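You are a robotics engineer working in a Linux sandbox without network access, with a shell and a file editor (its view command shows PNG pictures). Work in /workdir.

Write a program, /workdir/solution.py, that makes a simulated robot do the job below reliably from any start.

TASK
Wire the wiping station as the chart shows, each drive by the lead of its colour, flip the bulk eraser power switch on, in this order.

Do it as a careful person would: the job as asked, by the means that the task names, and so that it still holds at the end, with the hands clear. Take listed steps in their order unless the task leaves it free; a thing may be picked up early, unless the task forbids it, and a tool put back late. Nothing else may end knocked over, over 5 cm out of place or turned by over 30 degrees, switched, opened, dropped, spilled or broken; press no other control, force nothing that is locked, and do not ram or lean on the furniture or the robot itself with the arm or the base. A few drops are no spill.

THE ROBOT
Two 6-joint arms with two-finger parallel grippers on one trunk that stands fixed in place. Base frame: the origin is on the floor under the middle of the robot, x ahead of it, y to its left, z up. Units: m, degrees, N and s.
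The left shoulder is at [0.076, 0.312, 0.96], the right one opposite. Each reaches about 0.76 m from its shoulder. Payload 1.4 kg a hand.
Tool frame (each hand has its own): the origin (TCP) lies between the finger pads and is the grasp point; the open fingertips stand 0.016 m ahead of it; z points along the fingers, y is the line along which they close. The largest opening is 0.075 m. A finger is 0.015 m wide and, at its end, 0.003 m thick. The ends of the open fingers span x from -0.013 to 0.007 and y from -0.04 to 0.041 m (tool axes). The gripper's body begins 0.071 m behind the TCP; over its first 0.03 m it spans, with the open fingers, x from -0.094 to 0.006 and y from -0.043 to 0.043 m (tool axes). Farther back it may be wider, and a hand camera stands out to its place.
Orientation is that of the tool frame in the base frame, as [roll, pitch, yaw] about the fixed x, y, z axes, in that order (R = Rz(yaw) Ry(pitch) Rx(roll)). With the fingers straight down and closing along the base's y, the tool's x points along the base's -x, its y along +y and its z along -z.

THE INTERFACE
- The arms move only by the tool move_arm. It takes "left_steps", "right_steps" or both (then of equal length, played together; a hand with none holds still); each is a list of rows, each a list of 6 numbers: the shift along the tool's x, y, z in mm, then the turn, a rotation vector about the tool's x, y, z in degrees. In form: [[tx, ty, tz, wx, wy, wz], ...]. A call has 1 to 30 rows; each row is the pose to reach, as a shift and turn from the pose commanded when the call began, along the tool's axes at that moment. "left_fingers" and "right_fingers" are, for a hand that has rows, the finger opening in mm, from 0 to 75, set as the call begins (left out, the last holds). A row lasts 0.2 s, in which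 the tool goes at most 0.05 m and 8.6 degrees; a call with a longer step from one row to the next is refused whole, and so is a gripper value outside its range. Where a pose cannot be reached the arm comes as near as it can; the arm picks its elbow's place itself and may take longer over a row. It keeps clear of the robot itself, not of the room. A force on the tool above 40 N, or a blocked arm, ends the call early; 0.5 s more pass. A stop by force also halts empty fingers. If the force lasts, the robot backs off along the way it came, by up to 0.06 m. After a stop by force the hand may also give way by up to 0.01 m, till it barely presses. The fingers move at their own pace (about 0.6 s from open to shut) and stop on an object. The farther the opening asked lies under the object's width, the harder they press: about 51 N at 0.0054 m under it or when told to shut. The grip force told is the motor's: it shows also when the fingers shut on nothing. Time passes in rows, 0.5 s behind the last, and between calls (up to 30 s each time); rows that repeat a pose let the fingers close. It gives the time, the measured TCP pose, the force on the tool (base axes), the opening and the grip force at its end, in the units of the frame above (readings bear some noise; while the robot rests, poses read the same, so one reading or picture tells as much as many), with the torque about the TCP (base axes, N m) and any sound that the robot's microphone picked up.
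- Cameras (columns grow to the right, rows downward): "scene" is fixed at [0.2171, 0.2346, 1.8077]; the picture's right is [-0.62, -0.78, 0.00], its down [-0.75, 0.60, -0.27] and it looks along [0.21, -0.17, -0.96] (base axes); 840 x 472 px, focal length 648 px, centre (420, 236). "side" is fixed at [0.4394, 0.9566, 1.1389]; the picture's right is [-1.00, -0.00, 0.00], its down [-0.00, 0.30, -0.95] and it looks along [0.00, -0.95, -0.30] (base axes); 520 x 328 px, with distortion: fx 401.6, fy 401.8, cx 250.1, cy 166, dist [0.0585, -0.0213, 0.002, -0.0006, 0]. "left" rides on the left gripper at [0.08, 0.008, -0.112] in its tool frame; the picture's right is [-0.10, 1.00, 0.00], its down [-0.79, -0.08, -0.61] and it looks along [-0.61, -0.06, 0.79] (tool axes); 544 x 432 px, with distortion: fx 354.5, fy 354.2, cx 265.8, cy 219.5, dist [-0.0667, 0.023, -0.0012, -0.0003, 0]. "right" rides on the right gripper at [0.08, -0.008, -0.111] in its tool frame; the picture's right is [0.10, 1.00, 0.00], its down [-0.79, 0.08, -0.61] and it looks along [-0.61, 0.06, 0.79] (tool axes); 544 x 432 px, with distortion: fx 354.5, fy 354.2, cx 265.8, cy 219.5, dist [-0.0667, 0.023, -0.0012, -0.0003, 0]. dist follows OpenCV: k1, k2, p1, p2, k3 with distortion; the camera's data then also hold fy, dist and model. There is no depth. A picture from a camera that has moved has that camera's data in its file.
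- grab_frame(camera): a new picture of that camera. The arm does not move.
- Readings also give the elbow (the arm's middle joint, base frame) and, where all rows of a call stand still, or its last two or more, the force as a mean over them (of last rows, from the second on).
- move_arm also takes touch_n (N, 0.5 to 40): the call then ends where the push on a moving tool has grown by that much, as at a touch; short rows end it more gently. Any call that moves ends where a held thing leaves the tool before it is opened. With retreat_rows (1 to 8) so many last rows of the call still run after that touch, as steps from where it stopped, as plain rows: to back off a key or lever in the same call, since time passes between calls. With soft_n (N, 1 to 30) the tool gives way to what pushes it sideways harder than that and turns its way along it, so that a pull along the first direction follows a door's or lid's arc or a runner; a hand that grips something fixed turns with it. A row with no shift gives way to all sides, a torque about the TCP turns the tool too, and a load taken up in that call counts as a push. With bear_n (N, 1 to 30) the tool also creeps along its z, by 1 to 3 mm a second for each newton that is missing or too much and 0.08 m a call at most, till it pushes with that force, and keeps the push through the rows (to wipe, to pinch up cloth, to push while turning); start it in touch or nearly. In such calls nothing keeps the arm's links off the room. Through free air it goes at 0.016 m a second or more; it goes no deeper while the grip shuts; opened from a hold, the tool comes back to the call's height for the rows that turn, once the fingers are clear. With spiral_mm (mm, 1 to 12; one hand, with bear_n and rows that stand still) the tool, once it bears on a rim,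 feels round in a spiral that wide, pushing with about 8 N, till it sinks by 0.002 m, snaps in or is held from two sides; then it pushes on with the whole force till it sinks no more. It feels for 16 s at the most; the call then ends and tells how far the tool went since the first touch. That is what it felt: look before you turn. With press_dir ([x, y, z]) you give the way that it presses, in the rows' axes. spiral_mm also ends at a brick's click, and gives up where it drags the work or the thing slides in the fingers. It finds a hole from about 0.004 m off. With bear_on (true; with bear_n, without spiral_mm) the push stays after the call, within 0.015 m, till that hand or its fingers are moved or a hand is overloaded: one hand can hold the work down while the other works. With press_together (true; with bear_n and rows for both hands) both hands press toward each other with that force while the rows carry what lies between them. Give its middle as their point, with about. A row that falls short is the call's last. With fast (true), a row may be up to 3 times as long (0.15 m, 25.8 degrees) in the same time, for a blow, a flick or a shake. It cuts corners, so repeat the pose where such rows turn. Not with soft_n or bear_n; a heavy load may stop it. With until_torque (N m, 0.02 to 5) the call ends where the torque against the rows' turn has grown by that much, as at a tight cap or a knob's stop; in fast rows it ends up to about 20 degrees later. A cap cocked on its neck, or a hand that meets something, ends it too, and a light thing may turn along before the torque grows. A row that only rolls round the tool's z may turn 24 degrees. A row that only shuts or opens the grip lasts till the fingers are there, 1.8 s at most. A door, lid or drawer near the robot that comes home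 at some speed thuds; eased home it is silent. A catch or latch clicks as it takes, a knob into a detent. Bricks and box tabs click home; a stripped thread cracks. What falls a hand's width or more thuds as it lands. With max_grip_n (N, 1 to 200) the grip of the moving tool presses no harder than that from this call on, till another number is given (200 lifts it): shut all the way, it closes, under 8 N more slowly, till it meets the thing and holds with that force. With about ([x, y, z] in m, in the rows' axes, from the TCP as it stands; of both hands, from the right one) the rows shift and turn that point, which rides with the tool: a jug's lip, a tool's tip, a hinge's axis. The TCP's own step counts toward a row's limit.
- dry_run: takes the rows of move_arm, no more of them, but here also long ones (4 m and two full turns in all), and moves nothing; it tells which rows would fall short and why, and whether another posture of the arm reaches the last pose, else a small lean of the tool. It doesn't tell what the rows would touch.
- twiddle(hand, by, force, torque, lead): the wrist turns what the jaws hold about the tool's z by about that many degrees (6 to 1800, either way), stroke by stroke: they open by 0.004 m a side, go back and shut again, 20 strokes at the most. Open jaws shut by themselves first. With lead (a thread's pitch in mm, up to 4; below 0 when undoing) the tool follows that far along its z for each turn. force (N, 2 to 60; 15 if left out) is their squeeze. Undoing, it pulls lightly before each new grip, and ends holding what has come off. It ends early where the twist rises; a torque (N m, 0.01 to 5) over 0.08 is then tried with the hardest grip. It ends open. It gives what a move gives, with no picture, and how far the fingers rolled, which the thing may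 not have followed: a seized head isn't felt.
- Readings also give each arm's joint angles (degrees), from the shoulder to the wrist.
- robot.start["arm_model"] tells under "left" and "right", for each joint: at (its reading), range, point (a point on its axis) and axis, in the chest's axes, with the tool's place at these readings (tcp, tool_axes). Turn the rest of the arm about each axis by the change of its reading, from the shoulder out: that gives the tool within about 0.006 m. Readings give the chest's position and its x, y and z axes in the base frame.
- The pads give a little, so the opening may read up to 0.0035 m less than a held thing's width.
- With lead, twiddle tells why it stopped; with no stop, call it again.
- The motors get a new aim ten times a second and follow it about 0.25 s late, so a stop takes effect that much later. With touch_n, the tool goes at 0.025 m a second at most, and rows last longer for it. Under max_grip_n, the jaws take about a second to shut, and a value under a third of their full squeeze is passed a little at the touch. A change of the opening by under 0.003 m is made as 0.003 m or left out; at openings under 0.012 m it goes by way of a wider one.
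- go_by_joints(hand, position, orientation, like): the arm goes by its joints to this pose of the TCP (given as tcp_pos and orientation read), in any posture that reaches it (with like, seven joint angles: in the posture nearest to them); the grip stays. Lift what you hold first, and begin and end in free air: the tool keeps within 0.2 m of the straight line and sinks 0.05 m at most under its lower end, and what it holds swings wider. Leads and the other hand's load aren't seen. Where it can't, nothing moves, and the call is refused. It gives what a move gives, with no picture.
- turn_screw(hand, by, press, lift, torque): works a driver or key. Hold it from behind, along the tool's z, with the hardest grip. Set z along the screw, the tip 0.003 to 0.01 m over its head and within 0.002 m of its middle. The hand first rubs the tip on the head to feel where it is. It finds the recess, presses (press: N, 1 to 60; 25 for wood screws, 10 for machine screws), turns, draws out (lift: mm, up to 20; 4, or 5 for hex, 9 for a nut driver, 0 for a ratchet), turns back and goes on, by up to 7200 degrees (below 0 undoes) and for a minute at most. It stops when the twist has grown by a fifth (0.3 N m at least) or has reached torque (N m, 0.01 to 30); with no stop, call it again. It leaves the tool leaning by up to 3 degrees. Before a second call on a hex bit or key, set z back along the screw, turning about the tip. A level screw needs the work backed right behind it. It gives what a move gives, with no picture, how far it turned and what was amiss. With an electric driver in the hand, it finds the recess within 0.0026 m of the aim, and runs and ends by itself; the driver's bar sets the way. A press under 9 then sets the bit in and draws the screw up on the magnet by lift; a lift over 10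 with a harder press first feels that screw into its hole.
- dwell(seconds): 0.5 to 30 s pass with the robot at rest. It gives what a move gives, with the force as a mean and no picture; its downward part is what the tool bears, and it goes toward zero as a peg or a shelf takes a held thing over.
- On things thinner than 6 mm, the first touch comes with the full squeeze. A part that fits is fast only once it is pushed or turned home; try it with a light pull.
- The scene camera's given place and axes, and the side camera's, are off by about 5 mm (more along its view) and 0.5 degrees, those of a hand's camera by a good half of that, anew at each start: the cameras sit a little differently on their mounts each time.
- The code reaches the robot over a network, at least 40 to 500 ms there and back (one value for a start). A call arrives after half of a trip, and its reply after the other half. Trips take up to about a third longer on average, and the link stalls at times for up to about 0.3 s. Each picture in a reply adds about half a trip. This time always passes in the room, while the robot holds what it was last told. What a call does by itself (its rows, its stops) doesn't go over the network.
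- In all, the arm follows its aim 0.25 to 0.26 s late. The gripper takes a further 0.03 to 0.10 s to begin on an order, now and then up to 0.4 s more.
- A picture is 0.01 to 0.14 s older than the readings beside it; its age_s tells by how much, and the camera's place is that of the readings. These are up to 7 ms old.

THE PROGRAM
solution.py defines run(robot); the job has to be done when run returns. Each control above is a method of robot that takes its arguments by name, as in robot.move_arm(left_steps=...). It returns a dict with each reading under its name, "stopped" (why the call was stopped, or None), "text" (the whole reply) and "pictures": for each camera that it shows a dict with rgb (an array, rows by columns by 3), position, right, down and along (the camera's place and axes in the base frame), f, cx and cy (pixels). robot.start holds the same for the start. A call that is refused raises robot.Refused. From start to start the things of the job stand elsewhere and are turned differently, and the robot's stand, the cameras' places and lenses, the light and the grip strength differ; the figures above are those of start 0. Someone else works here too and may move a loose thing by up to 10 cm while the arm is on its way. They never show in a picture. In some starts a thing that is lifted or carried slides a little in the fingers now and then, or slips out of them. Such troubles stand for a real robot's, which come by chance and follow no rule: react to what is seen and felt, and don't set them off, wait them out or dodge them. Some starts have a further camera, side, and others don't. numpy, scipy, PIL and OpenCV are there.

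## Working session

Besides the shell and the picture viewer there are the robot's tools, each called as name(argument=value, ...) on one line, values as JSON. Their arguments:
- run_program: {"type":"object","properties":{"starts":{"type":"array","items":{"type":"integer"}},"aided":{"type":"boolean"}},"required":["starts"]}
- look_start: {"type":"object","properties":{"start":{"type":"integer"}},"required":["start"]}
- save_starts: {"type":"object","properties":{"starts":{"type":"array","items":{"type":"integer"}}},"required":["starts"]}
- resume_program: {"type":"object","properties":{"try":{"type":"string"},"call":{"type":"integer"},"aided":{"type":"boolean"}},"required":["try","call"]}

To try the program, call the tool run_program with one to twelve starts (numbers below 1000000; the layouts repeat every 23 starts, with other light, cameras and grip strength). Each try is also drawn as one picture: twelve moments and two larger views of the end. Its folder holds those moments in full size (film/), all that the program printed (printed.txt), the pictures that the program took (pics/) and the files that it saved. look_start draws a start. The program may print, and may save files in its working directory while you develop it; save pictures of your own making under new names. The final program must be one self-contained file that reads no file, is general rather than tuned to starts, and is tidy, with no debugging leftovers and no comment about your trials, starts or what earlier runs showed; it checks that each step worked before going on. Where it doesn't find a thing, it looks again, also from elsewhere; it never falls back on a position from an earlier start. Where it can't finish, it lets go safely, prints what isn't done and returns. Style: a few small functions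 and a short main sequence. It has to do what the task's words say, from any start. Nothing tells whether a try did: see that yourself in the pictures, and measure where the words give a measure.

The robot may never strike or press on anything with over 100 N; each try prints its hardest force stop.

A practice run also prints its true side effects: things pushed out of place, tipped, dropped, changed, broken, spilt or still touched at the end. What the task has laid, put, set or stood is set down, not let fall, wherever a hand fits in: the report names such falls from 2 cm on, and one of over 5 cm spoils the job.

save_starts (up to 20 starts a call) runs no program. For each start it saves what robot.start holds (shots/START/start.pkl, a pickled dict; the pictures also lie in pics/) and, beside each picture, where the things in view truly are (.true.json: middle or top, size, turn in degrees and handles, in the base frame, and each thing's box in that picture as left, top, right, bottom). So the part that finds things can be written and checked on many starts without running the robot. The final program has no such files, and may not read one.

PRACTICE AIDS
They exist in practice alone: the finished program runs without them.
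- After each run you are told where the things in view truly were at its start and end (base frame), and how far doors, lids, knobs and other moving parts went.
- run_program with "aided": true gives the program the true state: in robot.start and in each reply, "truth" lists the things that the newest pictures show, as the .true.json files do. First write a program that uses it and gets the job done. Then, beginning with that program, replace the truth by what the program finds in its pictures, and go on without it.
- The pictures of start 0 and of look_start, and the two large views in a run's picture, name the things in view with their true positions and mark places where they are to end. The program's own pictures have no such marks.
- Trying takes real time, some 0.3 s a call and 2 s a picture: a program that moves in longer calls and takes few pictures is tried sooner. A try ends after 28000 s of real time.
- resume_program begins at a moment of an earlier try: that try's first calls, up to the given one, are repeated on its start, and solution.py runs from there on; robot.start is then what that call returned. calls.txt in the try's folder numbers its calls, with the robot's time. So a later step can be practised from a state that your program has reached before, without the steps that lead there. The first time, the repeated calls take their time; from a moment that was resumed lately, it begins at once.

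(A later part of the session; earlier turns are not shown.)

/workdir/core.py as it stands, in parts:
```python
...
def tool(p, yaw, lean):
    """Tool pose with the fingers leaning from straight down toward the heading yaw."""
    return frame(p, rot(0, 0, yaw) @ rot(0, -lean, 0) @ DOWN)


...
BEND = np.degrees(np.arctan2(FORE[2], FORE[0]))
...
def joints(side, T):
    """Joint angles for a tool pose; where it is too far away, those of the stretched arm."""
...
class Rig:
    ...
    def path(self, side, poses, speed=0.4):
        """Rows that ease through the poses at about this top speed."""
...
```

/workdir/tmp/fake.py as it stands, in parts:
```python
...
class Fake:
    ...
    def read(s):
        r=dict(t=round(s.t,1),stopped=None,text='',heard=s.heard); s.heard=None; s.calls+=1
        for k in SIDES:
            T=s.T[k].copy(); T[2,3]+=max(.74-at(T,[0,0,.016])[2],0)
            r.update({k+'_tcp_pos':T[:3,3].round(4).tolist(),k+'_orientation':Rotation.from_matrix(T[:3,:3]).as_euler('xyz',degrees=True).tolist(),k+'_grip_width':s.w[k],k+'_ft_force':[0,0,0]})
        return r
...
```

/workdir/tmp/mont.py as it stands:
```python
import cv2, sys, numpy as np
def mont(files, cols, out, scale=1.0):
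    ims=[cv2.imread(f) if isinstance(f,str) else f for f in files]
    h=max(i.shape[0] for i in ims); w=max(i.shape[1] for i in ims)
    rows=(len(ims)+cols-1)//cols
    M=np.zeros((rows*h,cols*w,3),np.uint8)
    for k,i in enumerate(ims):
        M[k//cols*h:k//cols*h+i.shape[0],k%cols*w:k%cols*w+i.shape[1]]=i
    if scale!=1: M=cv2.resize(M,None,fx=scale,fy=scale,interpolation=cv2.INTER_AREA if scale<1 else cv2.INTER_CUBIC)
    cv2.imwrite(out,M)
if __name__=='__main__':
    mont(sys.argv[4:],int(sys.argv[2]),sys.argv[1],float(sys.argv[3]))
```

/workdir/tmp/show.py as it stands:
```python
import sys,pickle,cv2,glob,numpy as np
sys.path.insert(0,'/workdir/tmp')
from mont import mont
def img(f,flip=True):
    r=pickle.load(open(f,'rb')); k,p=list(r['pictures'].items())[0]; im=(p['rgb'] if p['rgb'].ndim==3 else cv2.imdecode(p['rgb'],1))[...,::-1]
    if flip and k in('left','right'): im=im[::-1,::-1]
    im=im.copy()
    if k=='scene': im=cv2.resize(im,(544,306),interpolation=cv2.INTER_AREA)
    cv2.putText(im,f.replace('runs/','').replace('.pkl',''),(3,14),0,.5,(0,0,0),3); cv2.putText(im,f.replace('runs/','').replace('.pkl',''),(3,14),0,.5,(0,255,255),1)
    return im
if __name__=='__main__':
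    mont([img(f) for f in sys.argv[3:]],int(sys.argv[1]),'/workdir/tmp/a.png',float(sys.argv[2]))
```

```bash
cd /workdir; python3 tmp/show.py 3 1 runs/028_start48/p{097,101,103,115,117,138,150,152,186}_*.pkl; cat tmp/l6.py; awk '/^  #[0-9]/{n=substr($1,2)+0} n>=150 && n<=216' runs/028_start48/log.txt | grep -v "^  #" | cut -c1-150
```

```text
import sys,re; sys.path.insert(0,'/workdir')
from dv import *
from job import *
import leads as N
ims=[]
for fa in sys.argv[1:]:
    d=fa.rsplit('/',1)[0]
    n=int(re.search(r'/p(\d+)_',fa)[1]); c=[f for f in sorted(glob.glob(d+'/c*.pkl')) if int(re.search(r'/c(\d+)_',f)[1])<n][-1]
    st=Station(); st.__dict__.update(pickle.load(open(c,'rb'))[1][0]); v=merged(fa); s=SIGN[v.side]
    cols=[k for k in st.ports if (k,'drive') not in st.seated]; mid=[.52,.04+.23*s,st.table+.003]
    b=N.plan_pinch(v.side,v,mid,cols,st.rack,st.rack@st.hub,[]); L=N.plan_pinch.dbg[3]
    print(v.name,b.colour,b.pose[:3,3],b.way,b.room,N.plan_pinch.dbg[:3],{k:breaks(L,k) for k in cols})
    im=np.uint8(N.table_map.dbg.clip(0,255))[...,::-1].copy(); pal=np.uint8([(80,60,40)]+[PAINTS[k][::-1] for k in COLOURS]+[(0,0,0)]); lab=pal[L]
    u=((at(b.pose,FINGERTIP)-mid)[:2]*1000+250).astype(int)
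    for I in (im,lab):
        cv2.circle(I,(int(u[1]),int(u[0])),9,(255,0,255),1); ims.append(cv2.resize(cv2.getRectSubPix(I,(240,200),(float(u[1]),float(u[0])))[::-1,::-1],None,fx=2,fy=2,interpolation=cv2.INTER_NEAREST))
mont(ims,2,'tmp/a.png',1)
  hang [0.4498 0.0669 0.8599] 10 16 [0.56 0.59] 152_rspot 
  hang [0.445  0.0674 0.8639] 133 4 [0.69 0.61] 154_rspot 
  hang [0.388  0.1019 0.9255] 18 7 [0.33 0.39] 156_rspot 
  hang [0.3857 0.0894 0.7876] 15 26 [0.34 0.42] 158_rspot 
  hang [0.4264 0.0585 0.8771] 131 3 [0.69 0.6 ] 160_rspot 
  hang [0.4592 0.0899 0.851 ] 131 4 [0.65 0.69] 162_rspot 
  hang [0.3864 0.1326 0.9107] 16 8 [0.33 0.45] 164_rspot 
  hang [0.4148 0.1041 0.9483] 11 10 [0.33 0.42] 166_rspot 
  hang [0.466  0.0716 0.8658] 10 13 [0.57 0.67] 168_rspot 
  hang [0.4416 0.0474 0.8585] 2 13 [0.57 0.58] 170_rspot 
  hang [0.387  0.0734 0.9032] 13 8 [0.35 0.43] 172_rspot 
  hang [0.3914 0.1035 0.9203] 17 7 [0.34 0.45] 174_rspot 
  hang [0.4472 0.0668 0.8632] 134 4 [0.66 0.62] 176_rspot 
LAY DOWN left
CHECK done 182 382.2
plan left red [0.6486 0.351  0.7566] 0.08000000000000004 0.04 [ 3.9 40.6 30. ]
EVENT 189 pinch stopped in row 1 (left hand): the force on the tool passed its limit at 40 N (the readings are from after the stop); the commanded pos
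EVENT 191 touch_table stopped in row 5 (left hand): the force on the tool passed its limit at 40 N (the readings are from after the stop); the command
EVENT 193 touch_table stopped in row 5 (left hand): the force on the tool passed its limit at 40 N (the readings are from after the stop); the command
EVENT 195 touch_table stopped in row 7 (left hand): the force on the tool passed its limit at 40 N (the readings are from after the stop); the command
  touch 0.7425 off [-0.0032 -0.0007  0.0053] 36.0
EVENT 198 pinch stopped in row 3 (left hand): the force on the tool passed its limit at 40 N (the readings are from after the stop); the commanded pos
  pinched 0.0
plan left red [0.6291 0.3386 0.7566] 0.05600000000000003 0.04 [ 4.1 31.3 30. ]
  touch 0.7374 off [0.0027 0.0055 0.0018] 36.0
  pinched 0.0017
```

View /workdir/tmp/a.png

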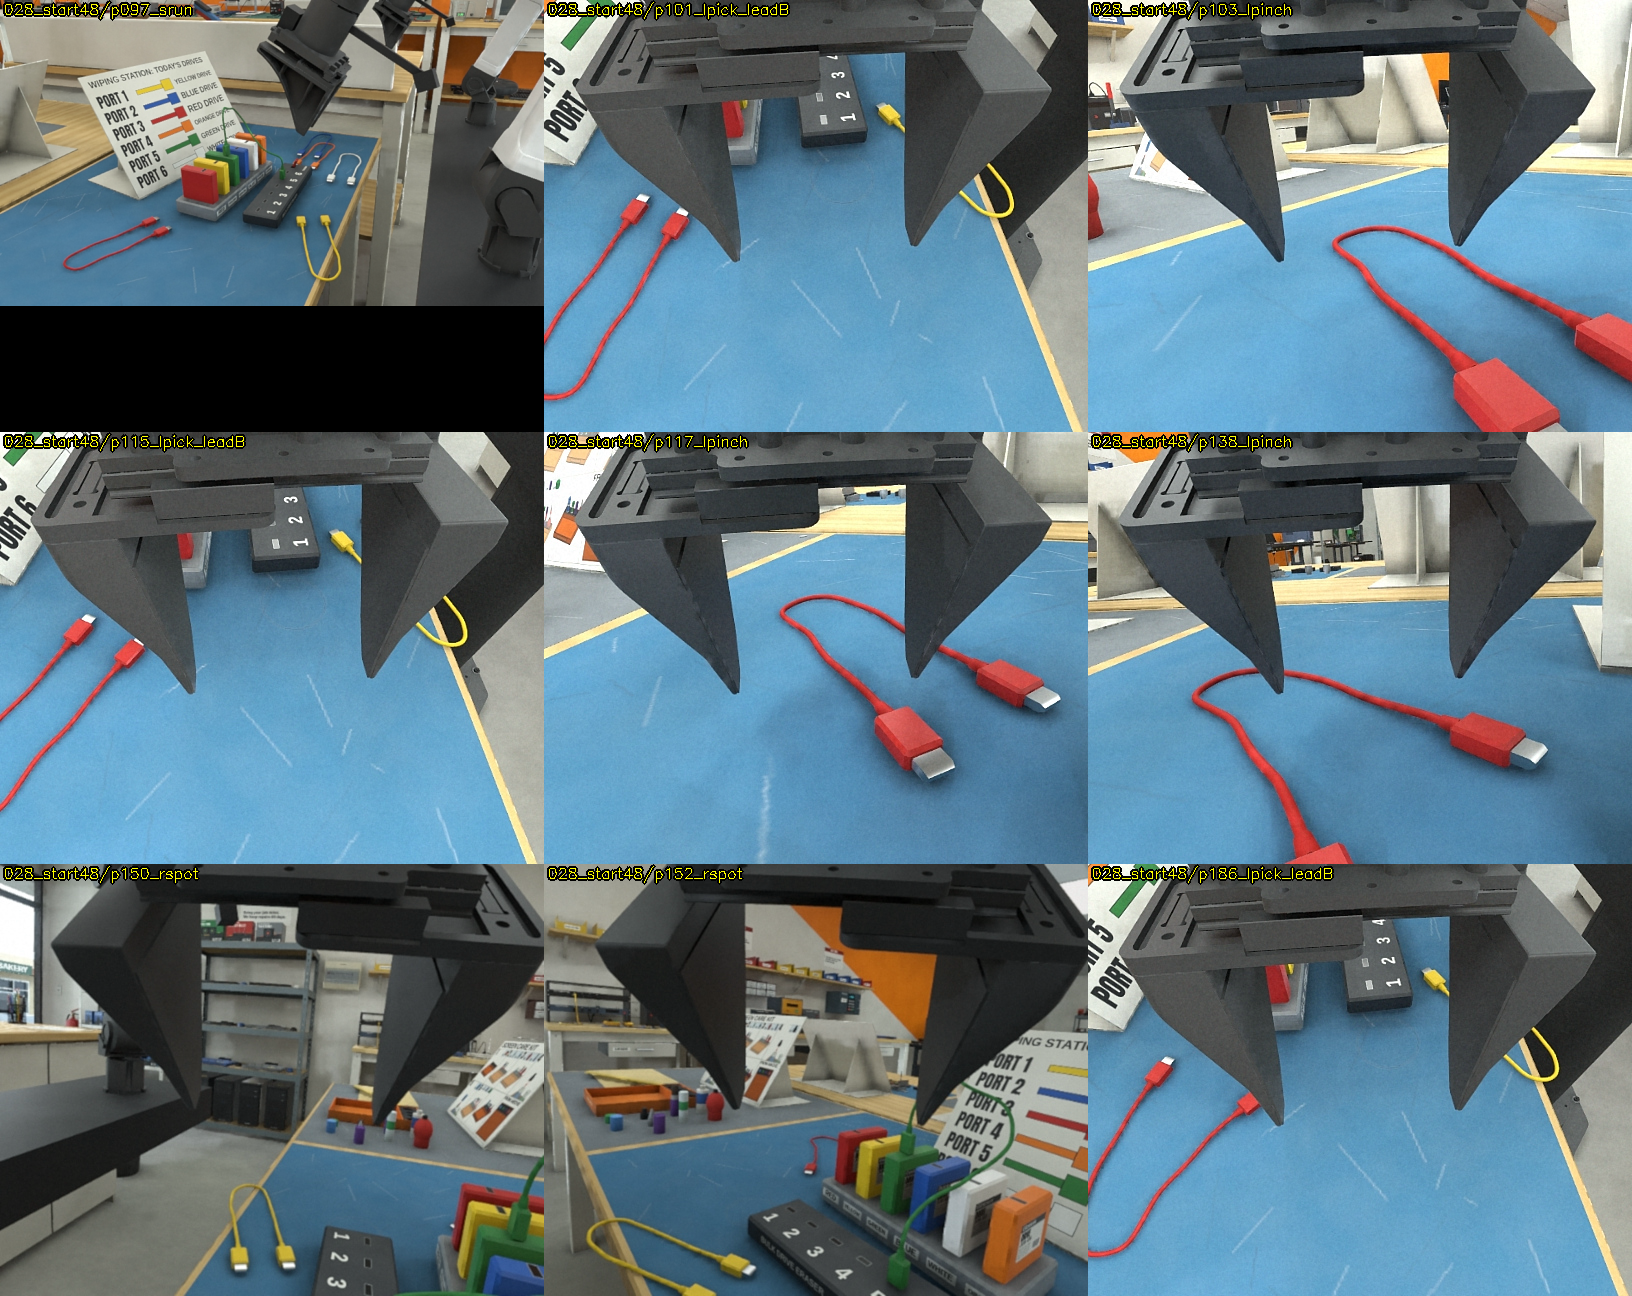

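```bash
cd /workdir; cat > tmp/pst.py <<'E'
import sys,re,glob; sys.path.insert(0,'/workdir')
from job import *
rows=[]
for d in sorted(glob.glob('runs/02[5689]_start*')+glob.glob('runs/03*_start*')):
    try: L=open(d+'/log.txt').read().split('\n')
    except: continue
    cur=None;n=0
    for l in L:
        m=re.match(r'  #(\d+) ',l)
        if m: n=int(m[1]); continue
        if l.startswith('plan'):
            m=re.match(r'plan (\w+) (\w+) \[(.*?)\] (\S+) (\S+) \[(.*?)\]',l)
            if not m: continue
            p=np.array(m[3].split(),float); c,h,le=np.array(m[6].split(),float)
            T=tool(p,h,le); q=joints(m[1],T)
            cur=dict(d=d[5:],n=n,side=m[1],col=m[2],p=p,way=m[4][:5],room=float(m[5]),h=h,lean=le,elbow=q[2]-BEND,res=None,ev=0,touch=[],lost=0); rows.append(cur)
        elif cur is not None:
            if l.startswith('EVENT') and cur['res'] is None and 'force' in l: cur['ev']+=1
            if l.startswith('  touch'): cur['touch'].append(float(l.split()[1]))
            if l.startswith('  pinched'): cur['res']=float(l.split()[1])*1000
            if l.startswith('SLIPPED') and 'cable' in l: cur['lost']=1
print(len(rows))
for le in (0,10,20,30,40):
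    R=[r for r in rows if r['lean']==le]
    print(le,len(R),'none',sum(r['res'] is None for r in R),'zero',sum(r['res'] is not None and r['res']<.3 for r in R),'weak',sum(r['res'] is not None and .3<=r['res']<1.4 for r in R),'ev',sum(r['ev']>0 for r in R))
for r in rows:
    if r['res'] is None or r['res']<1.4 or r['res']>2.6 or r['ev'] or r['elbow']<35 or r['lost']: print(r['d'],r['n'],r['side'][0],r['col'][:3],r['p'][:2],r['way'],r['room'],'h',r['h'],'lean',r['lean'],'elb %.0f'%r['elbow'],'res',r['res'] and round(r['res'],1),'ev',r['ev'],r['touch'],'LOST'*r['lost'])
E
python3 tmp/pst.py
```

```text
248
0 200 none 2 zero 7 weak 2 ev 3
10 2 none 0 zero 0 weak 0 ev 0
20 19 none 0 zero 0 weak 5 ev 0
30 18 none 0 zero 8 weak 4 ev 2
40 9 none 0 zero 2 weak 0 ev 1
025_start1 389 l blu [0.415 0.222] 0.076 0.04 h -50.3 lean 0.0 elb 85 res 0.0 ev 0 [0.7385] 
025_start1 403 l blu [0.397 0.242] 0.056 0.04 h -86.7 lean 0.0 elb 99 res 1.2 ev 0 [0.7388] 
025_start10 150 l red [0.583 0.343] 0.066 0.04 h 104.9 lean 0.0 elb 29 res 0.0 ev 0 [0.7618] 
025_start10 169 l red [0.5858 0.3683] 0.094 0.04 h 84.3 lean 20.0 elb 26 res 2.1 ev 0 [0.7401] 
025_start11 359 l red [0.6466 0.3331] 0.080 0.04 h 40.6 lean 30.0 elb 26 res 1.5 ev 0 [0.7381] 
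025_start12 170 l red [0.58   0.3673] 0.078 0.04 h 89.8 lean 20.0 elb 27 res 1.2 ev 0 [0.7372] 
025_start12 350 r blu [ 0.5871 -0.2016] 0.082 0.04 h -56.9 lean 20.0 elb 26 res 1.2 ev 0 [0.7405] 
025_start14 349 r blu [ 0.571 -0.294] 0.080 0.04 h -84.1 lean 0.0 elb 30 res 2.1 ev 0 [0.7384] 
025_start15 187 r blu [ 0.5998 -0.2491] 0.088 0.04 h -72.1 lean 40.0 elb 22 res 1.7 ev 0 [0.7369] 
025_start15 509 r blu [ 0.53  -0.257] 0.078 0.026 h -71.8 lean 0.0 elb 51 res None ev 0 [] 
025_start2 147 l red [0.6593 0.3665] 0.082 0.04 h 49.1 lean 40.0 elb 33 res 1.4 ev 0 [0.7379] 
025_start3 154 r blu [ 0.6277 -0.2429] 0.080 0.04 h -43.8 lean 30.0 elb 29 res 1.2 ev 0 [0.7367] 
025_start3 222 l red [0.55  0.396] 0.080 0.04 h 86.9 lean 0.0 elb 34 res 1.9 ev 0 [0.7389] 
025_start4 144 l red [0.573 0.355] 0.074 0.04 h 94.9 lean 0.0 elb 29 res 2.1 ev 0 [0.7403] 
025_start4 345 r blu [ 0.577 -0.279] 0.078 0.04 h -94.4 lean 0.0 elb 33 res 1.8 ev 0 [0.7371] 
025_start5 153 r blu [ 0.575 -0.246] 0.074 0.04 h -85.3 lean 0.0 elb 29 res 1.8 ev 0 [0.738] 
025_start5 383 l red [0.5989 0.3726] 0.080 0.04 h 75.6 lean 30.0 elb 31 res 0.0 ev 0 [0.7387] 
025_start5 397 l red [0.6504 0.3717] 0.078 0.04 h 60.1 lean 40.0 elb 24 res 0.0 ev 0 [0.7394] 
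025_start6 160 l red [0.6178 0.351 ] 0.094 0.04 h 61.0 lean 30.0 elb 32 res 0.0 ev 0 [0.737] 
025_start6 174 l red [0.607  0.3356] 0.072 0.04 h 55.0 lean 20.0 elb 25 res 0.6 ev 0 [0.7367] 
025_start6 388 r blu [ 0.6094 -0.2083] 0.086 0.04 h -54.3 lean 30.0 elb 25 res 0.0 ev 0 [0.7383] 
025_start6 402 r blu [ 0.588  -0.1976] 0.066 0.04 h -55.2 lean 20.0 elb 26 res 1.9 ev 0 [0.7384] 
025_start7 378 l red [0.601  0.3266] 0.080 0.04 h 56.2 lean 20.0 elb 30 res 2.1 ev 0 [0.7403] 
026_start15 158 r blu [ 0.6    -0.2439] 0.080 0.04 h -63.5 lean 30.0 elb 30 res 1.7 ev 0 [0.7366] 
026_start15 381 l red [0.5973 0.3575] None 0.04 h 64.5 lean 20.0 elb 28 res 1.9 ev 0 [0.7393] 
026_start16 170 l red [0.615  0.3609] 0.082 0.04 h 64.3 lean 30.0 elb 31 res 1.6 ev 0 [0.7389] 
026_start17 99 r blu [ 0.5982 -0.3015] 0.078 0.04 h -61.0 lean 20.0 elb 29 res 1.8 ev 0 [0.7379] 
026_start18 176 l red [0.584 0.345] 0.078 0.04 h 108.8 lean 0.0 elb 30 res 2.0 ev 0 [0.7372] 
026_start18 358 r blu [ 0.577 -0.235] 0.058 0.021 h -97.4 lean 0.0 elb 34 res 2.0 ev 0 [0.7367] 
026_start19 177 r blu [ 0.5972 -0.3065] 0.084 0.04 h -62.6 lean 20.0 elb 29 res 2.1 ev 0 [0.7359] 
026_start20 156 l red [0.5858 0.3743] 0.084 0.04 h 84.5 lean 20.0 elb 25 res 2.1 ev 0 [0.7403] 
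026_start20 362 r blu [ 0.5826 -0.2993] 0.082 0.04 h -77.3 lean 20.0 elb 32 res 1.8 ev 0 [0.7342] 
026_start21 307 l gre [0.507 0.351] 0.090 0.04 h 86.8 lean 0.0 elb 63 res 2.8 ev 0 [0.7382] 
026_start22 174 l red [0.6558 0.3591] 0.100 0.04 h 54.4 lean 40.0 elb 28 res 1.5 ev 0 [0.7364] 
026_start22 317 r blu [ 0.6385 -0.2184] 0.084 0.04 h -51.1 lean 40.0 elb 22 res 1.5 ev 0 [0.7377] 
026_start23 117 r ora [ 0.507 -0.267] 0.094 0.008 h -96.3 lean 0.0 elb 70 res 0.0 ev 0 [0.7418, 0.7416] 
026_start23 134 r ora [ 0.43  -0.268] 0.104 0.008 h -104.5 lean 0.0 elb 97 res 0.0 ev 0 [0.7415] 
026_start31 28 r blu [ 0.5953 -0.3214] 0.084 0.04 h -64.9 lean 20.0 elb 30 res 1.8 ev 0 [0.7346] 
026_start31 424 l red [0.5916 0.3583] 0.080 0.04 h 77.5 lean 20.0 elb 25 res 2.0 ev 0 [0.7392] 
026_start32 209 l red [0.567 0.353] 0.078 0.04 h 89.4 lean 0.0 elb 31 res 1.7 ev 0 [0.7384] 
028_start47 95 r blu [ 0.58  -0.206] 0.080 0.023 h -103.5 lean 0.0 elb 34 res 1.8 ev 0 [0.7338] 
028_start48 100 l red [0.6594 0.3574] 0.080 0.04 h 50.5 lean 40.0 elb 30 res 0.0 ev 0 [0.7375] 
028_start48 114 l red [0.6475 0.3301] 0.050 0.04 h 40.1 lean 30.0 elb 25 res 0.0 ev 5 [0.7382] 
028_start48 135 l red [0.6993 0.3074] 0.054 0.02 h 21.0 lean 40.0 elb 23 res 2.1 ev 1 [0.7384] 
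028_start48 185 l red [0.6486 0.351 ] 0.080 0.04 h 40.6 lean 30.0 elb 24 res 0.0 ev 5 [0.7425] 
028_start48 594 r whi [ 0.336 -0.171] 0.078 0.014 h -90.3 lean 0.0 elb 117 res 2.1 ev 1 [0.7373] 
028_start49 158 r blu [ 0.6227 -0.2388] 0.080 0.04 h -44.0 lean 30.0 elb 33 res 1.0 ev 0 [0.7355] 
028_start50 166 l red [0.5712 0.3611] 0.080 0.04 h 81.4 lean 10.0 elb 31 res 2.2 ev 0 [0.7393] 
028_start50 303 r blu [ 0.578 -0.279] 0.078 0.04 h -93.8 lean 0.0 elb 31 res 2.0 ev 0 [0.7385] 
028_start51 151 r blu [ 0.573 -0.254] 0.080 0.04 h -83.7 lean 0.0 elb 29 res 2.0 ev 0 [0.7387] 
028_start51 344 l red [0.5983 0.3855] 0.096 0.04 h 81.2 lean 30.0 elb 24 res 0.9 ev 0 [0.7384] LOST
028_start51 387 r red [ 0.396 -0.173] 0.054 0.04 h -71.1 lean 0.0 elb 97 res 1.3 ev 0 [0.7388] 
028_start52 204 l red [0.6177 0.3491] 0.094 0.04 h 60.0 lean 30.0 elb 33 res 0.0 ev 0 [0.7368] 
028_start52 218 l red [0.6096 0.329 ] 0.068 0.04 h 42.1 lean 30.0 elb 50 res 0.0 ev 0 [0.7363] 
028_start52 232 l red [0.6    0.3386] 0.062 0.04 h 56.1 lean 20.0 elb 31 res 1.9 ev 0 [0.7364] 
028_start52 369 r whi [ 0.381 -0.236] 0.080 0.04 h -99.9 lean 0.0 elb 110 res 1.9 ev 1 [0.7374] 
028_start52 439 r blu [ 0.6012 -0.2465] None 0.04 h 63.7 lean 20.0 elb 25 res 1.3 ev 0 [0.7383] 
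028_start53 362 l red [0.601  0.3256] 0.080 0.04 h 56.0 lean 20.0 elb 30 res 2.0 ev 0 [0.7412] 
028_start54 162 l red [0.5916 0.3593] 0.082 0.04 h 77.0 lean 20.0 elb 25 res 2.0 ev 0 [0.7403] 
028_start54 231 r blu [ 0.5913 -0.3154] 0.080 0.04 h -66.5 lean 20.0 elb 32 res 1.2 ev 0 [0.7341] 
028_start55 382 l red [0.566 0.351] 0.078 0.04 h 91.3 lean 0.0 elb 33 res 1.8 ev 0 [0.7377] 
028_start56 94 l yel [0.378 0.286] 0.080 0.04 h 97.3 lean 0.0 elb 110 res 2.2 ev 1 [0.7392] 
028_start56 161 l red [0.58 0.34] 0.070 0.04 h 103.6 lean 0.0 elb 31 res None ev 0 [] 
028_start56 169 l red [0.5818 0.3683] 0.100 0.04 h 84.7 lean 20.0 elb 29 res 1.6 ev 0 [0.7397] 
028_start56 364 r blu [ 0.594 -0.267] 0.092 0.04 h -109.6 lean 0.0 elb 28 res 2.6 ev 0 [0.7397] 
028_start56 378 r blu [ 0.61   -0.2444] 0.070 0.037 h -65.7 lean 40.0 elb 26 res 1.6 ev 0 [0.7384] 
028_start57 304 l red [0.6446 0.3301] 0.080 0.04 h 40.5 lean 30.0 elb 27 res 0.0 ev 0 [0.7387] 
028_start57 318 l red [0.6289 0.3117] 0.062 0.04 h 47.4 lean 30.0 elb 34 res 1.3 ev 0 [0.7388] 
028_start57 422 l blu [ 0.344 -0.027] None 0.009 h -137.2 lean 0.0 elb 72 res 0.0 ev 0 [0.742, 0.7419] 
028_start57 444 r blu [0.346 0.004] None 0.022 h 94.7 lean 0.0 elb 67 res 0.0 ev 0 [0.7429] 
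028_start57 473 r blu [ 0.524 -0.218] 0.050 0.007 h -95.6 lean 0.0 elb 62 res 0.0 ev 0 [0.7402, 0.7399] 
```

```bash
cd /workdir; cat > tmp/cst.py <<'E'
import sys,re,glob,numpy as np
rows=[]
for d in sorted(glob.glob('runs/02[689]_start*')+glob.glob('runs/03*_start*')):
    try: L=open(d+'/log.txt').read().split('\n')
    except: continue
    n=0; cr=None; cur=None
    for l in L:
        m=re.match(r'  #(\d+) ',l)
        if m: n=int(m[1]); continue
        if l.startswith('plan'):
            m=re.match(r'plan (\w+) (\w+) \[(.*?)\] (\S+)',l); side,col,way=m[1],m[2],m[4][:5]
        if l.startswith('  cross'):
            m=re.match(r'  cross \[(.*?)\] (\S+) \[(.*?)\]',l); cr=np.array(m[3].split(),float); f=int(m[2]); cur=None
        if l.startswith('CAUGHT'):
            w=float(l.split()[1])*1000; s=re.search(r'_([lr])close',l)[1]; off=np.array(re.search(r'\[(.*?)\]',l)[1].split(),float)
            if cur is None: cur=dict(d=d[5:],n=n,col=col,way=way,second=s==side[0],t=cr,f=f,w=[],off=[]); rows.append(cur)
            cur['w'].append(round(w,1)); cur['off'].append(off)
ok=lambda r:15.3<r['w'][-1]<16.7
print(len(rows),'fail',sum(not ok(r) for r in rows))
for sec in (0,1):
    R=[r for r in rows if r['second']==sec]; T=np.array([r['t'] for r in R]); O=np.array([r['off'][0] for r in R if 15<r['w'][0]<17])
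    print(sec,len(R),'roll',np.percentile(abs(T[:,0]),[50,90,99]),'pitch',np.percentile(T[:,1],[1,10,50,90,99]),'first off',O.mean(0).round(1),O.std(0).round(1),'recatch',np.mean([len(r['w'])>1 for r in R]))
for r in rows:
    if not ok(r) or abs(r['t'][0])>18 or abs(r['t'][1])>12 or len(r['w'])>3: print(r['d'],r['n'],r['col'][:3],r['way'],'2nd' if r['second'] else '1st',r['f'],r['t'][:2],r['w'],[tuple(o[::2]) for o in np.array(r['off']).tolist()],'' if ok(r) else 'FAIL')
E
python3 tmp/cst.py; grep -n "def comb" -A16 old/*.py runs/023_start0/solution.py 2>/dev/null | head -50
```

```text
322 fail 17
0 163 roll [ 4.    4.8  24.04] pitch [-13.18  -2.    -1.     1.     8.8 ] first off [-0.2  0.   0.2] [4.9 0.  3.3] recatch 0.4171779141104294
1 159 roll [ 9. 12. 48.] pitch [-6.   -3.   -1.    2.   15.84] first off [ 1.7  0.  -0. ] [3.5 0.  2.6] recatch 0.27044025157232704
026_start15 256 gre 0.080 1st 35 [3. 5.] [16.3, 16.8] [(11.0, -6.3), (0.0, 3.0)] FAIL
026_start19 81 whi 0.096 1st -68 [-21. -20.] [16.3] [(3.0, 2.1)] 
026_start21 405 red 0.072 2nd 38 [31. 17.] [16.3, 16.3] [(6.0, -3.0), (1.0, 1.2)] 
026_start22 115 gre 0.082 1st 46 [ 4. -2.] [16.0, 16.3, 16.3, 16.3] [(-5.0, 3.6), (1.0, -3.6), (1.0, 4.2), (1.0, -2.1)] 
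026_start23 247 blu 0.082 1st -41 [-4.  0.] [0.0] [(16.0, -10.2)] FAIL
026_start23 414 gre 0.056 2nd -39 [48. -2.] [0.0] [(14.0, -7.5)] FAIL
026_start23 424 gre 0.056 2nd -38 [48. -2.] [0.0] [(-1.0, -4.5)] FAIL
026_start23 434 gre 0.056 2nd -40 [48. -1.] [16.2, 16.2] [(6.0, -0.6), (-5.0, 0.6)] 
026_start23 510 red 0.082 2nd -44 [-9.  2.] [0.0] [(14.0, -5.1)] FAIL
026_start31 84 blu 0.084 2nd 60 [ 9. -3.] [16.2, 16.4, 16.2, 16.4] [(-7.0, 1.5), (8.0, 2.4), (-9.0, -3.3), (10.0, 5.7)] 
026_start32 110 yel 0.082 1st 43 [ 13. -27.] [16.2] [(4.0, 1.2)] 
028_start46 109 gre 0.056 1st 48 [-19.  -1.] [16.1, 16.2] [(0.0, 3.9), (-2.0, 1.8)] 
028_start46 129 gre 0.056 2nd -33 [45. -1.] [16.2] [(0.0, -0.9)] 
028_start46 268 whi 0.080 2nd 25 [ 8. -0.] [16.7] [(-7.0, 2.4)] FAIL
028_start48 45 gre 0.080 1st 49 [ 4. -3.] [16.1, 16.1, 16.1, 16.1] [(-8.0, 2.1), (-3.0, -5.7), (9.0, 9.3), (-5.0, -1.8)] 
028_start48 247 red 0.056 2nd -45 [-16.  15.] [15.6, 15.8, 15.8, 16.3] [(7.0, 1.8), (9.0, 0.9), (11.0, -4.2), (5.0, -0.3)] 
028_start48 331 yel 0.078 1st 31 [ 5. -2.] [16.1, 16.1, 16.1, 16.3] [(-14.0, 13.2), (6.0, 0.6), (-1.0, 4.5), (-2.0, -7.2)] 
028_start48 467 blu 0.088 2nd 41 [9. 2.] [16.1, 16.3, 16.1, 16.1] [(-3.0, 12.9), (-5.0, -4.8), (7.0, 6.9), (-2.0, -3.0)] 
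028_start48 613 whi 0.078 1st -48 [-3. -2.] [16.1, 16.1, 15.6, 16.1] [(-7.0, 3.0), (-6.0, 2.4), (16.0, -0.0), (-7.0, 0.6)] 
028_start54 424 ora 0.072 1st -44 [2. 2.] [16.0, 18.3] [(-8.0, -0.0), (7.0, 0.6)] FAIL
028_start54 444 ora 0.072 1st -35 [-4. -1.] [16.0, 16.0, 16.4, 16.4] [(5.0, 3.9), (12.0, 0.3), (-10.0, -1.5), (9.0, 1.5)] 
028_start54 468 ora 0.072 1st -36 [-4. -1.] [16.0, 16.0, 16.0, 16.4] [(9.0, 3.3), (6.0, 0.9), (-9.0, -2.7), (0.0, 1.2)] 
028_start56 395 blu 0.070 1st -41 [-4.  2.] [0.0] [(4.0, 3.0)] FAIL
028_start57 116 ora 0.082 1st -52 [ 3. -9.] [16.2, 15.3, 14.1] [(6.0, 3.3), (-18.0, 8.4), (-18.0, 0.3)] FAIL
028_start57 345 red 0.062 1st 53 [ 4. -1.] [16.7] [(3.0, 2.1)] FAIL
028_start57 379 red 0.062 2nd -87 [-12. -13.] [16.2] [(0.0, -0.9)] 
028_start57 533 blu 0.052 2nd 26 [32. 14.] [0.0] [(3.0, 3.3)] FAIL
028_start57 543 blu 0.052 2nd 21 [31. 15.] [0.0] [(-8.0, -3.9)] FAIL
028_start57 553 blu 0.052 2nd 21 [31. 15.] [0.0] [(7.0, -5.4)] FAIL
028_start57 568 blu 0.052 2nd 22 [31. 15.] [0.0] [(0.0, 4.8)] FAIL
028_start57 578 blu 0.052 2nd 17 [29. 18.] [0.0] [(15.0, 4.8)] FAIL
028_start57 618 blu 0.080 1st 27 [30. 15.] [0.0] [(16.0, 13.2)] FAIL
028_start57 628 blu 0.080 1st 27 [29. 16.] [0.0] [(12.0, -0.9)] FAIL
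old/job.py:288:def comb(arms, side, point):
old/job.py-289-    """Straightens a hanging cable: the fingers close loosely round it and slide down until they pull on its plug."""
old/job.py-290-    fork = lambda z: tool(np.r_[point[:2], HANG[2] + z], -60 * SIGN[side], 78) @ frame([0, 0, 0.02])
old/job.py-291-    arms.move(side, fork(0.08), fingers=75, speed=0.2)
old/job.py-292-    arms.look(OTHER[side])  #D
old/job.py-293-    arms.grip(side, 6)
old/job.py-294-    arms.look(side)  #D
old/job.py-295-    for z in (-0.005, -0.02, -0.035):
old/job.py-296-        arms.move(side, fork(z), speed=0.12)
old/job.py-297-        print("  comb", z, round(arms.lag(side), 4), round(arms.lag(OTHER[side]), 4), arms.width(side))  #D
old/job.py-298-        if arms.lag(side) > 0.01:
old/job.py-299-            break
old/job.py-300-    arms.look(side), arms.robot.grab_frame(camera="scene")  #D
old/job.py-301-    arms.move(side, fork(0.04), speed=0.12)
old/job.py-302-    arms.grip(side, 75)
old/job.py-303-    arms.look(OTHER[side])  #D
old/job.py-304-
--
runs/023_start0/solution.py:863:def comb(arms, side, point):
runs/023_start0/solution.py-864-    """Straightens a hanging cable: the fingers close loosely round it and slide down until they pull on its plug."""
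runs/023_start0/solution.py-865-    fork = lambda z: tool(np.r_[point[:2], HANG[2] + z], -60 * SIGN[side], 78) @ frame([0, 0, 0.02])
runs/023_start0/solution.py-866-    arms.move(side, fork(0.08), fingers=75, speed=0.2)
runs/023_start0/solution.py-867-    arms.look(OTHER[side])  #D
runs/023_start0/solution.py-868-    arms.grip(side, 6)
runs/023_start0/solution.py-869-    arms.look(side)  #D
runs/023_start0/solution.py-870-    for z in (-0.005, -0.02, -0.035):
runs/023_start0/solution.py-871-        arms.move(side, fork(z), speed=0.12)
runs/023_start0/solution.py-872-        print("  comb", z, round(arms.lag(side), 4), round(arms.lag(OTHER[side]), 4), arms.width(side))  #D
runs/023_start0/solution.py-873-        if arms.lag(side) > 0.01:
runs/023_start0/solution.py-874-            break
runs/023_start0/solution.py-875-    arms.look(side), arms.robot.grab_frame(camera="scene")  #D
runs/023_start0/solution.py-876-    arms.move(side, fork(0.04), speed=0.12)
runs/023_start0/solution.py-877-    arms.grip(side, 75)
runs/023_start0/solution.py-878-    arms.look(OTHER[side])  #D
runs/023_start0/solution.py-879-
```

```bash
cd /workdir; ls runs/028_start57/p{02[6-9],03[0-2],09[5-9],10[0-9],11[0-9],181}*; grep -n "^plan" runs/028_start57/log.txt | head -3;  grep -n "^plan" runs/028_start54/log.txt | tail -4
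```

```text
runs/028_start57/p027_rpick_leadA.pkl
runs/028_start57/p029_rpick_leadB.pkl
runs/028_start57/p031_rpinch.pkl
runs/028_start57/p096_srun.pkl
runs/028_start57/p098_rpick_leadA.pkl
runs/028_start57/p100_rpick_leadB.pkl
runs/028_start57/p102_rpinch.pkl
runs/028_start57/p112_lspot.pkl
runs/028_start57/p114_lspot.pkl
runs/028_start57/p117_lclose_on.pkl
runs/028_start57/p181_lpick_leadA.pkl
26:plan right white [ 0.347  -0.269   0.7575] 0.07600000000000004 0.021 [   6.8 -111.1    0. ]
105:plan right orange [ 0.509  -0.297   0.7575] 0.08200000000000005 0.04 [  7.6 -68.1   0. ]
194:plan left yellow [0.389  0.328  0.7575] 0.08000000000000004 0.04 [ 1.9 63.1  0. ]
248:plan right blue [ 0.5913 -0.3154  0.7572] 0.08000000000000004 0.04 [  3.3 -66.5  20. ]
317:plan right white [ 0.378  -0.256   0.7568] 0.08000000000000004 0.034 [  6.9 -95.4   0. ]
395:plan right orange [ 0.4552 -0.1221  0.7572] None 0.008 [ 16.4 281.8  10. ]
415:plan right orange [ 0.416  -0.191   0.7568] 0.07200000000000004 0.04 [  3.2 129.    0. ]
```

```bash
cd /workdir; python3 tmp/show.py 3 1 runs/028_start57/p{029,100,102,112,114}_*.pkl runs/028_start54/p{294,296,304,306}_*.pkl 2>&1 | tail -1; ls runs/028_start54/p{29,30}*; ls runs/028_start57/film
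```

```text
FileNotFoundError: [Errno 2] No such file or directory: 'runs/028_start54/p304_*.pkl'
runs/028_start54/p290_srun.pkl
runs/028_start54/p292_rpick_leadA.pkl
runs/028_start54/p294_rpick_leadB.pkl
runs/028_start54/p296_rpinch.pkl
runs/028_start54/p307_lspot.pkl
runs/028_start54/p309_lspot.pkl
00_0s.png
01_51s.png
02_95s.png
03_163s.png
04_246s.png
05_393s.png
06_542s.png
07_711s.png
08_877s.png
09_1032s.png
10_1209s.png
11_1402s.png
```

View /workdir/tmp/a.png

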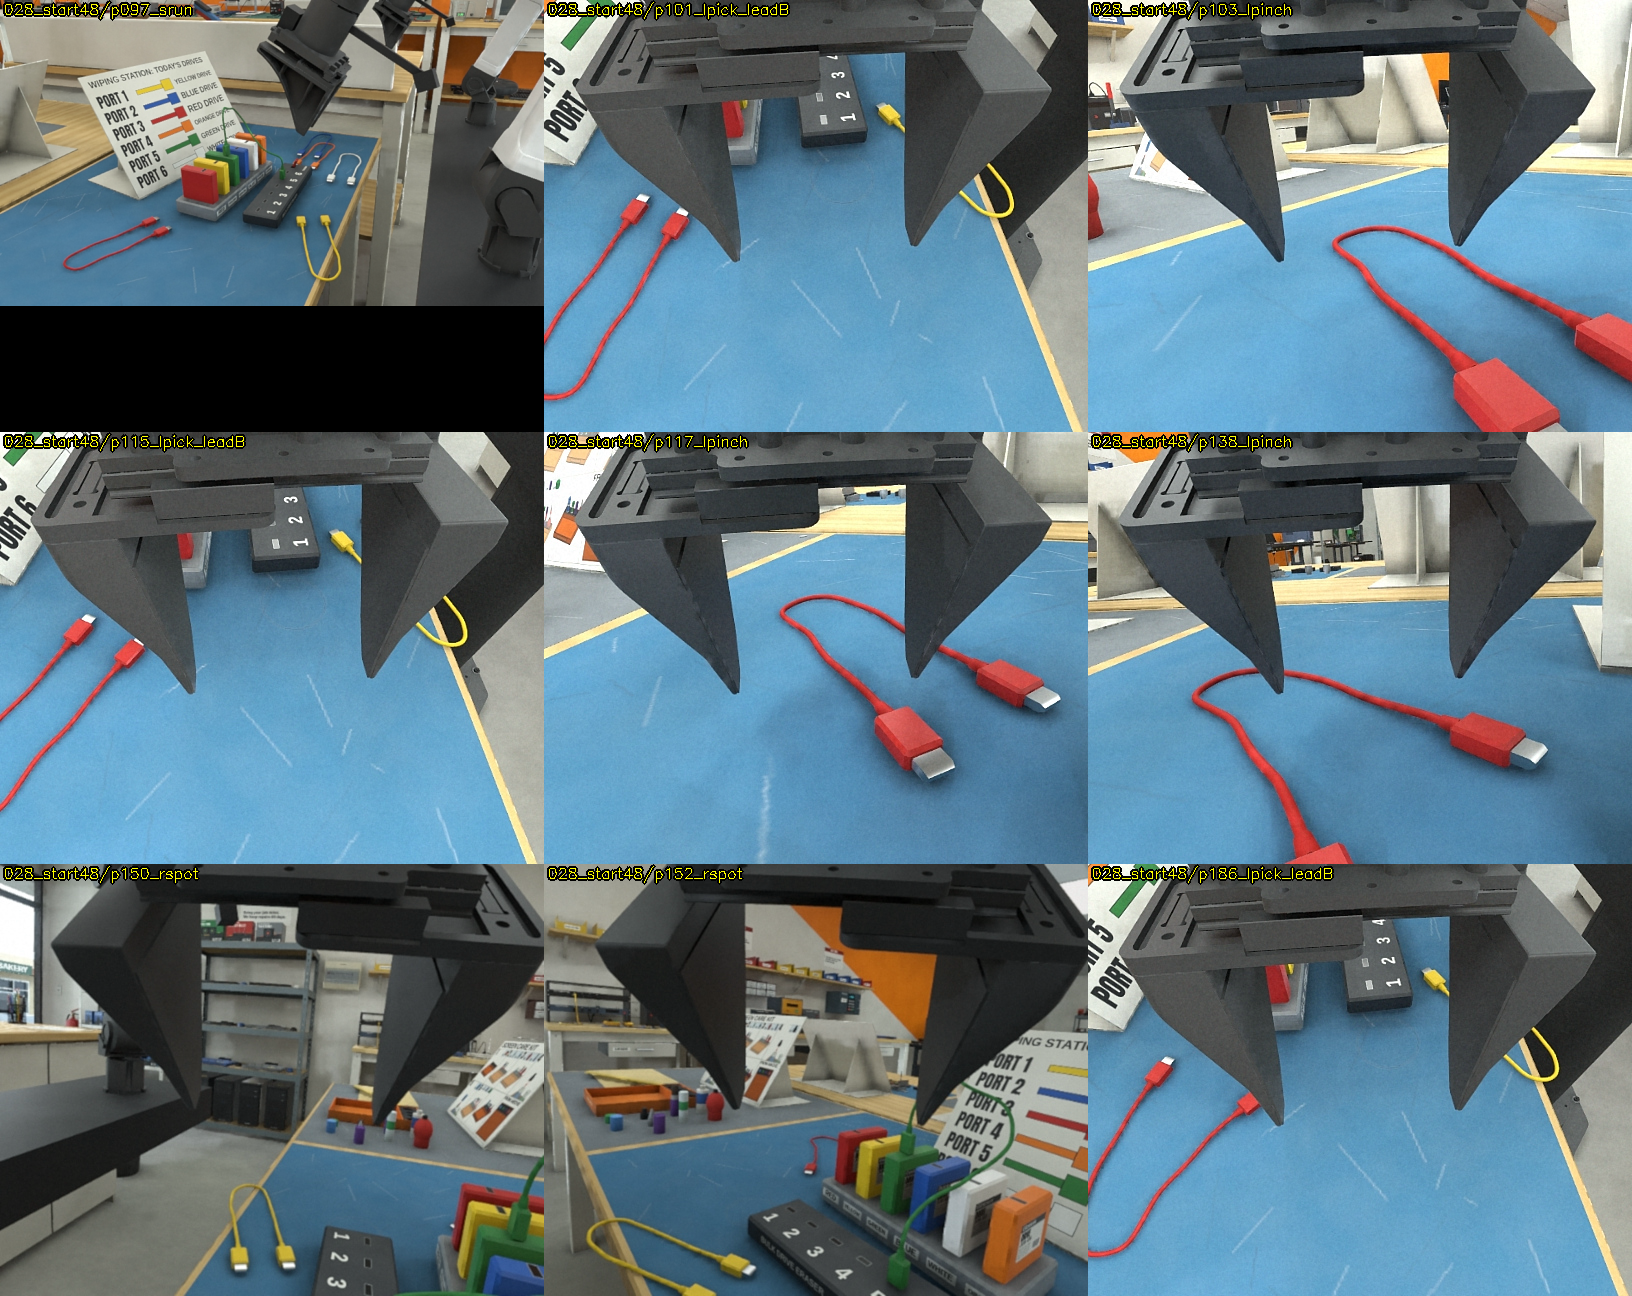

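```bash
cd /workdir; python3 tmp/show.py 3 0.9 runs/028_start57/p{100,102,112}_*.pkl runs/028_start54/p{294,296,307}_*.pkl 2>&1 | tail -1
```

```text
(no output)
```

View /workdir/tmp/a.png

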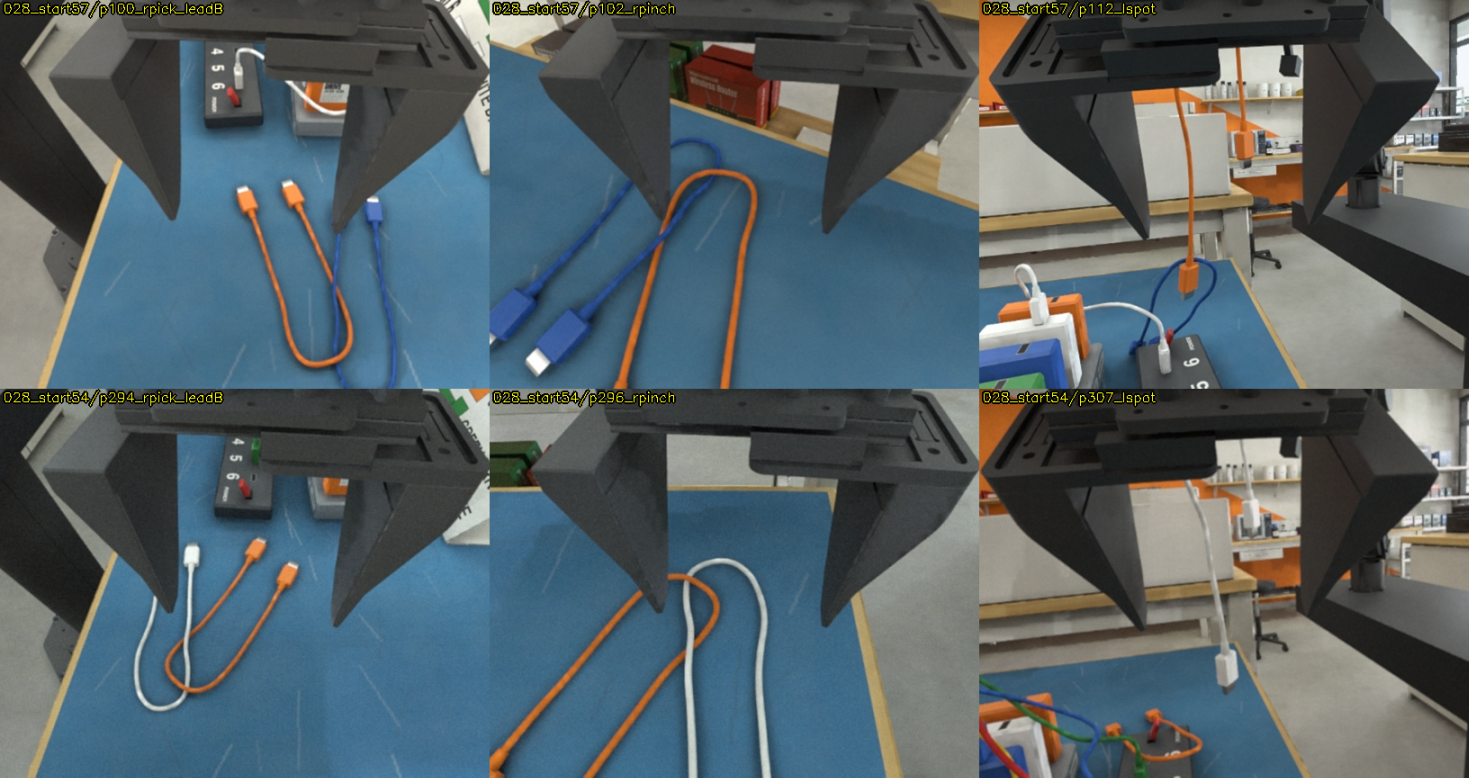

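```bash
cd /workdir; cat >> tmp/cst.py <<'E'
print()
seen=set()
for r in sorted(rows,key=lambda r:r['way']):
    k=(r['d'],r['col'],r['way'])
    if r['second'] and k not in seen and (float(r['way'])<.074 or float(r['way'])>.09): seen.add(k); print(r['way'],r['d'],r['col'][:3],r['t'][:2],end=' | ')
E
python3 tmp/cst.py | tail -1 | fold -w 200; for d in runs/02[568]_start*; do n=${d##*start}; grep "^plan" $d/log.txt | sed -E 's/.*plan (\w)\w+ (\w+) .*\[ *([0-9.]+) +[-0-9.]+ +[0-9.]+ *\]$/\2:\3/' | awk -F: -v n=$n '$2>6{s=s" "$0} END{if(s)print "layout",n%23,"start",n,s}'; done | sort -k2n
```

```text
0.052 028_start57 blu [32. 14.] | 0.054 028_start51 red [16. -1.] | 0.056 026_start23 gre [48. -2.] | 0.056 028_start46 gre [45. -1.] | 0.056 028_start48 red [-16.  15.] | 0.058 026_start18 blu [13. -
3.] | 0.062 028_start52 red [-12.  -6.] | 0.062 028_start57 red [-12. -13.] | 0.064 026_start19 red [-12.  -6.] | 0.068 026_start23 ora [12.  2.] | 0.070 026_start36 whi [12.  2.] | 0.070 028_start56 
blu [11.  1.] | 0.072 026_start16 ora [12. -2.] | 0.072 026_start21 red [31. 17.] | 0.072 028_start54 ora [18. 10.] | 0.096 026_start19 whi [5. 1.] | 0.100 026_start22 red [ 2. -1.] | 0.100 028_start5
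6 red [-8. -1.] | 0.104 028_start46 ora [9. 1.] | layout 0 start 23  white:6.9 orange:9. orange:8.4 orange:8.6
layout 0 start 46  white:6.9 orange:10.3
layout 1 start 1  yellow:6.8
layout 2 start 48  red:6.5 yellow:9.7
layout 3 start 3  yellow:6.9 green:9.8 green:9.9
layout 3 start 49  yellow:6.9
layout 4 start 50  white:9.9 white:9.8 white:10.6
layout 5 start 5  blue:6.7
layout 5 start 51  red:13.6
layout 6 start 52  red:6.7 white:6.9 blue:11.5 blue:10.
layout 6 start 6  white:6.9
layout 7 start 53  white:6.8
layout 7 start 7  white:6.8
layout 8 start 31  white:6.9 orange:7.3
layout 8 start 54  white:6.9 orange:16.4
layout 9 start 32  white:7.
layout 9 start 55  white:7.
layout 11 start 11  white:6.8 orange:7.6
layout 11 start 57  white:6.8 orange:7.6 blue:15.4 blue:9.7 blue:10. blue:10.6 blue:12.8
layout 15 start 15  red:11.3
layout 17 start 17  white:7.1
layout 21 start 21  white:6.9
layout 22 start 22  white:7.
```

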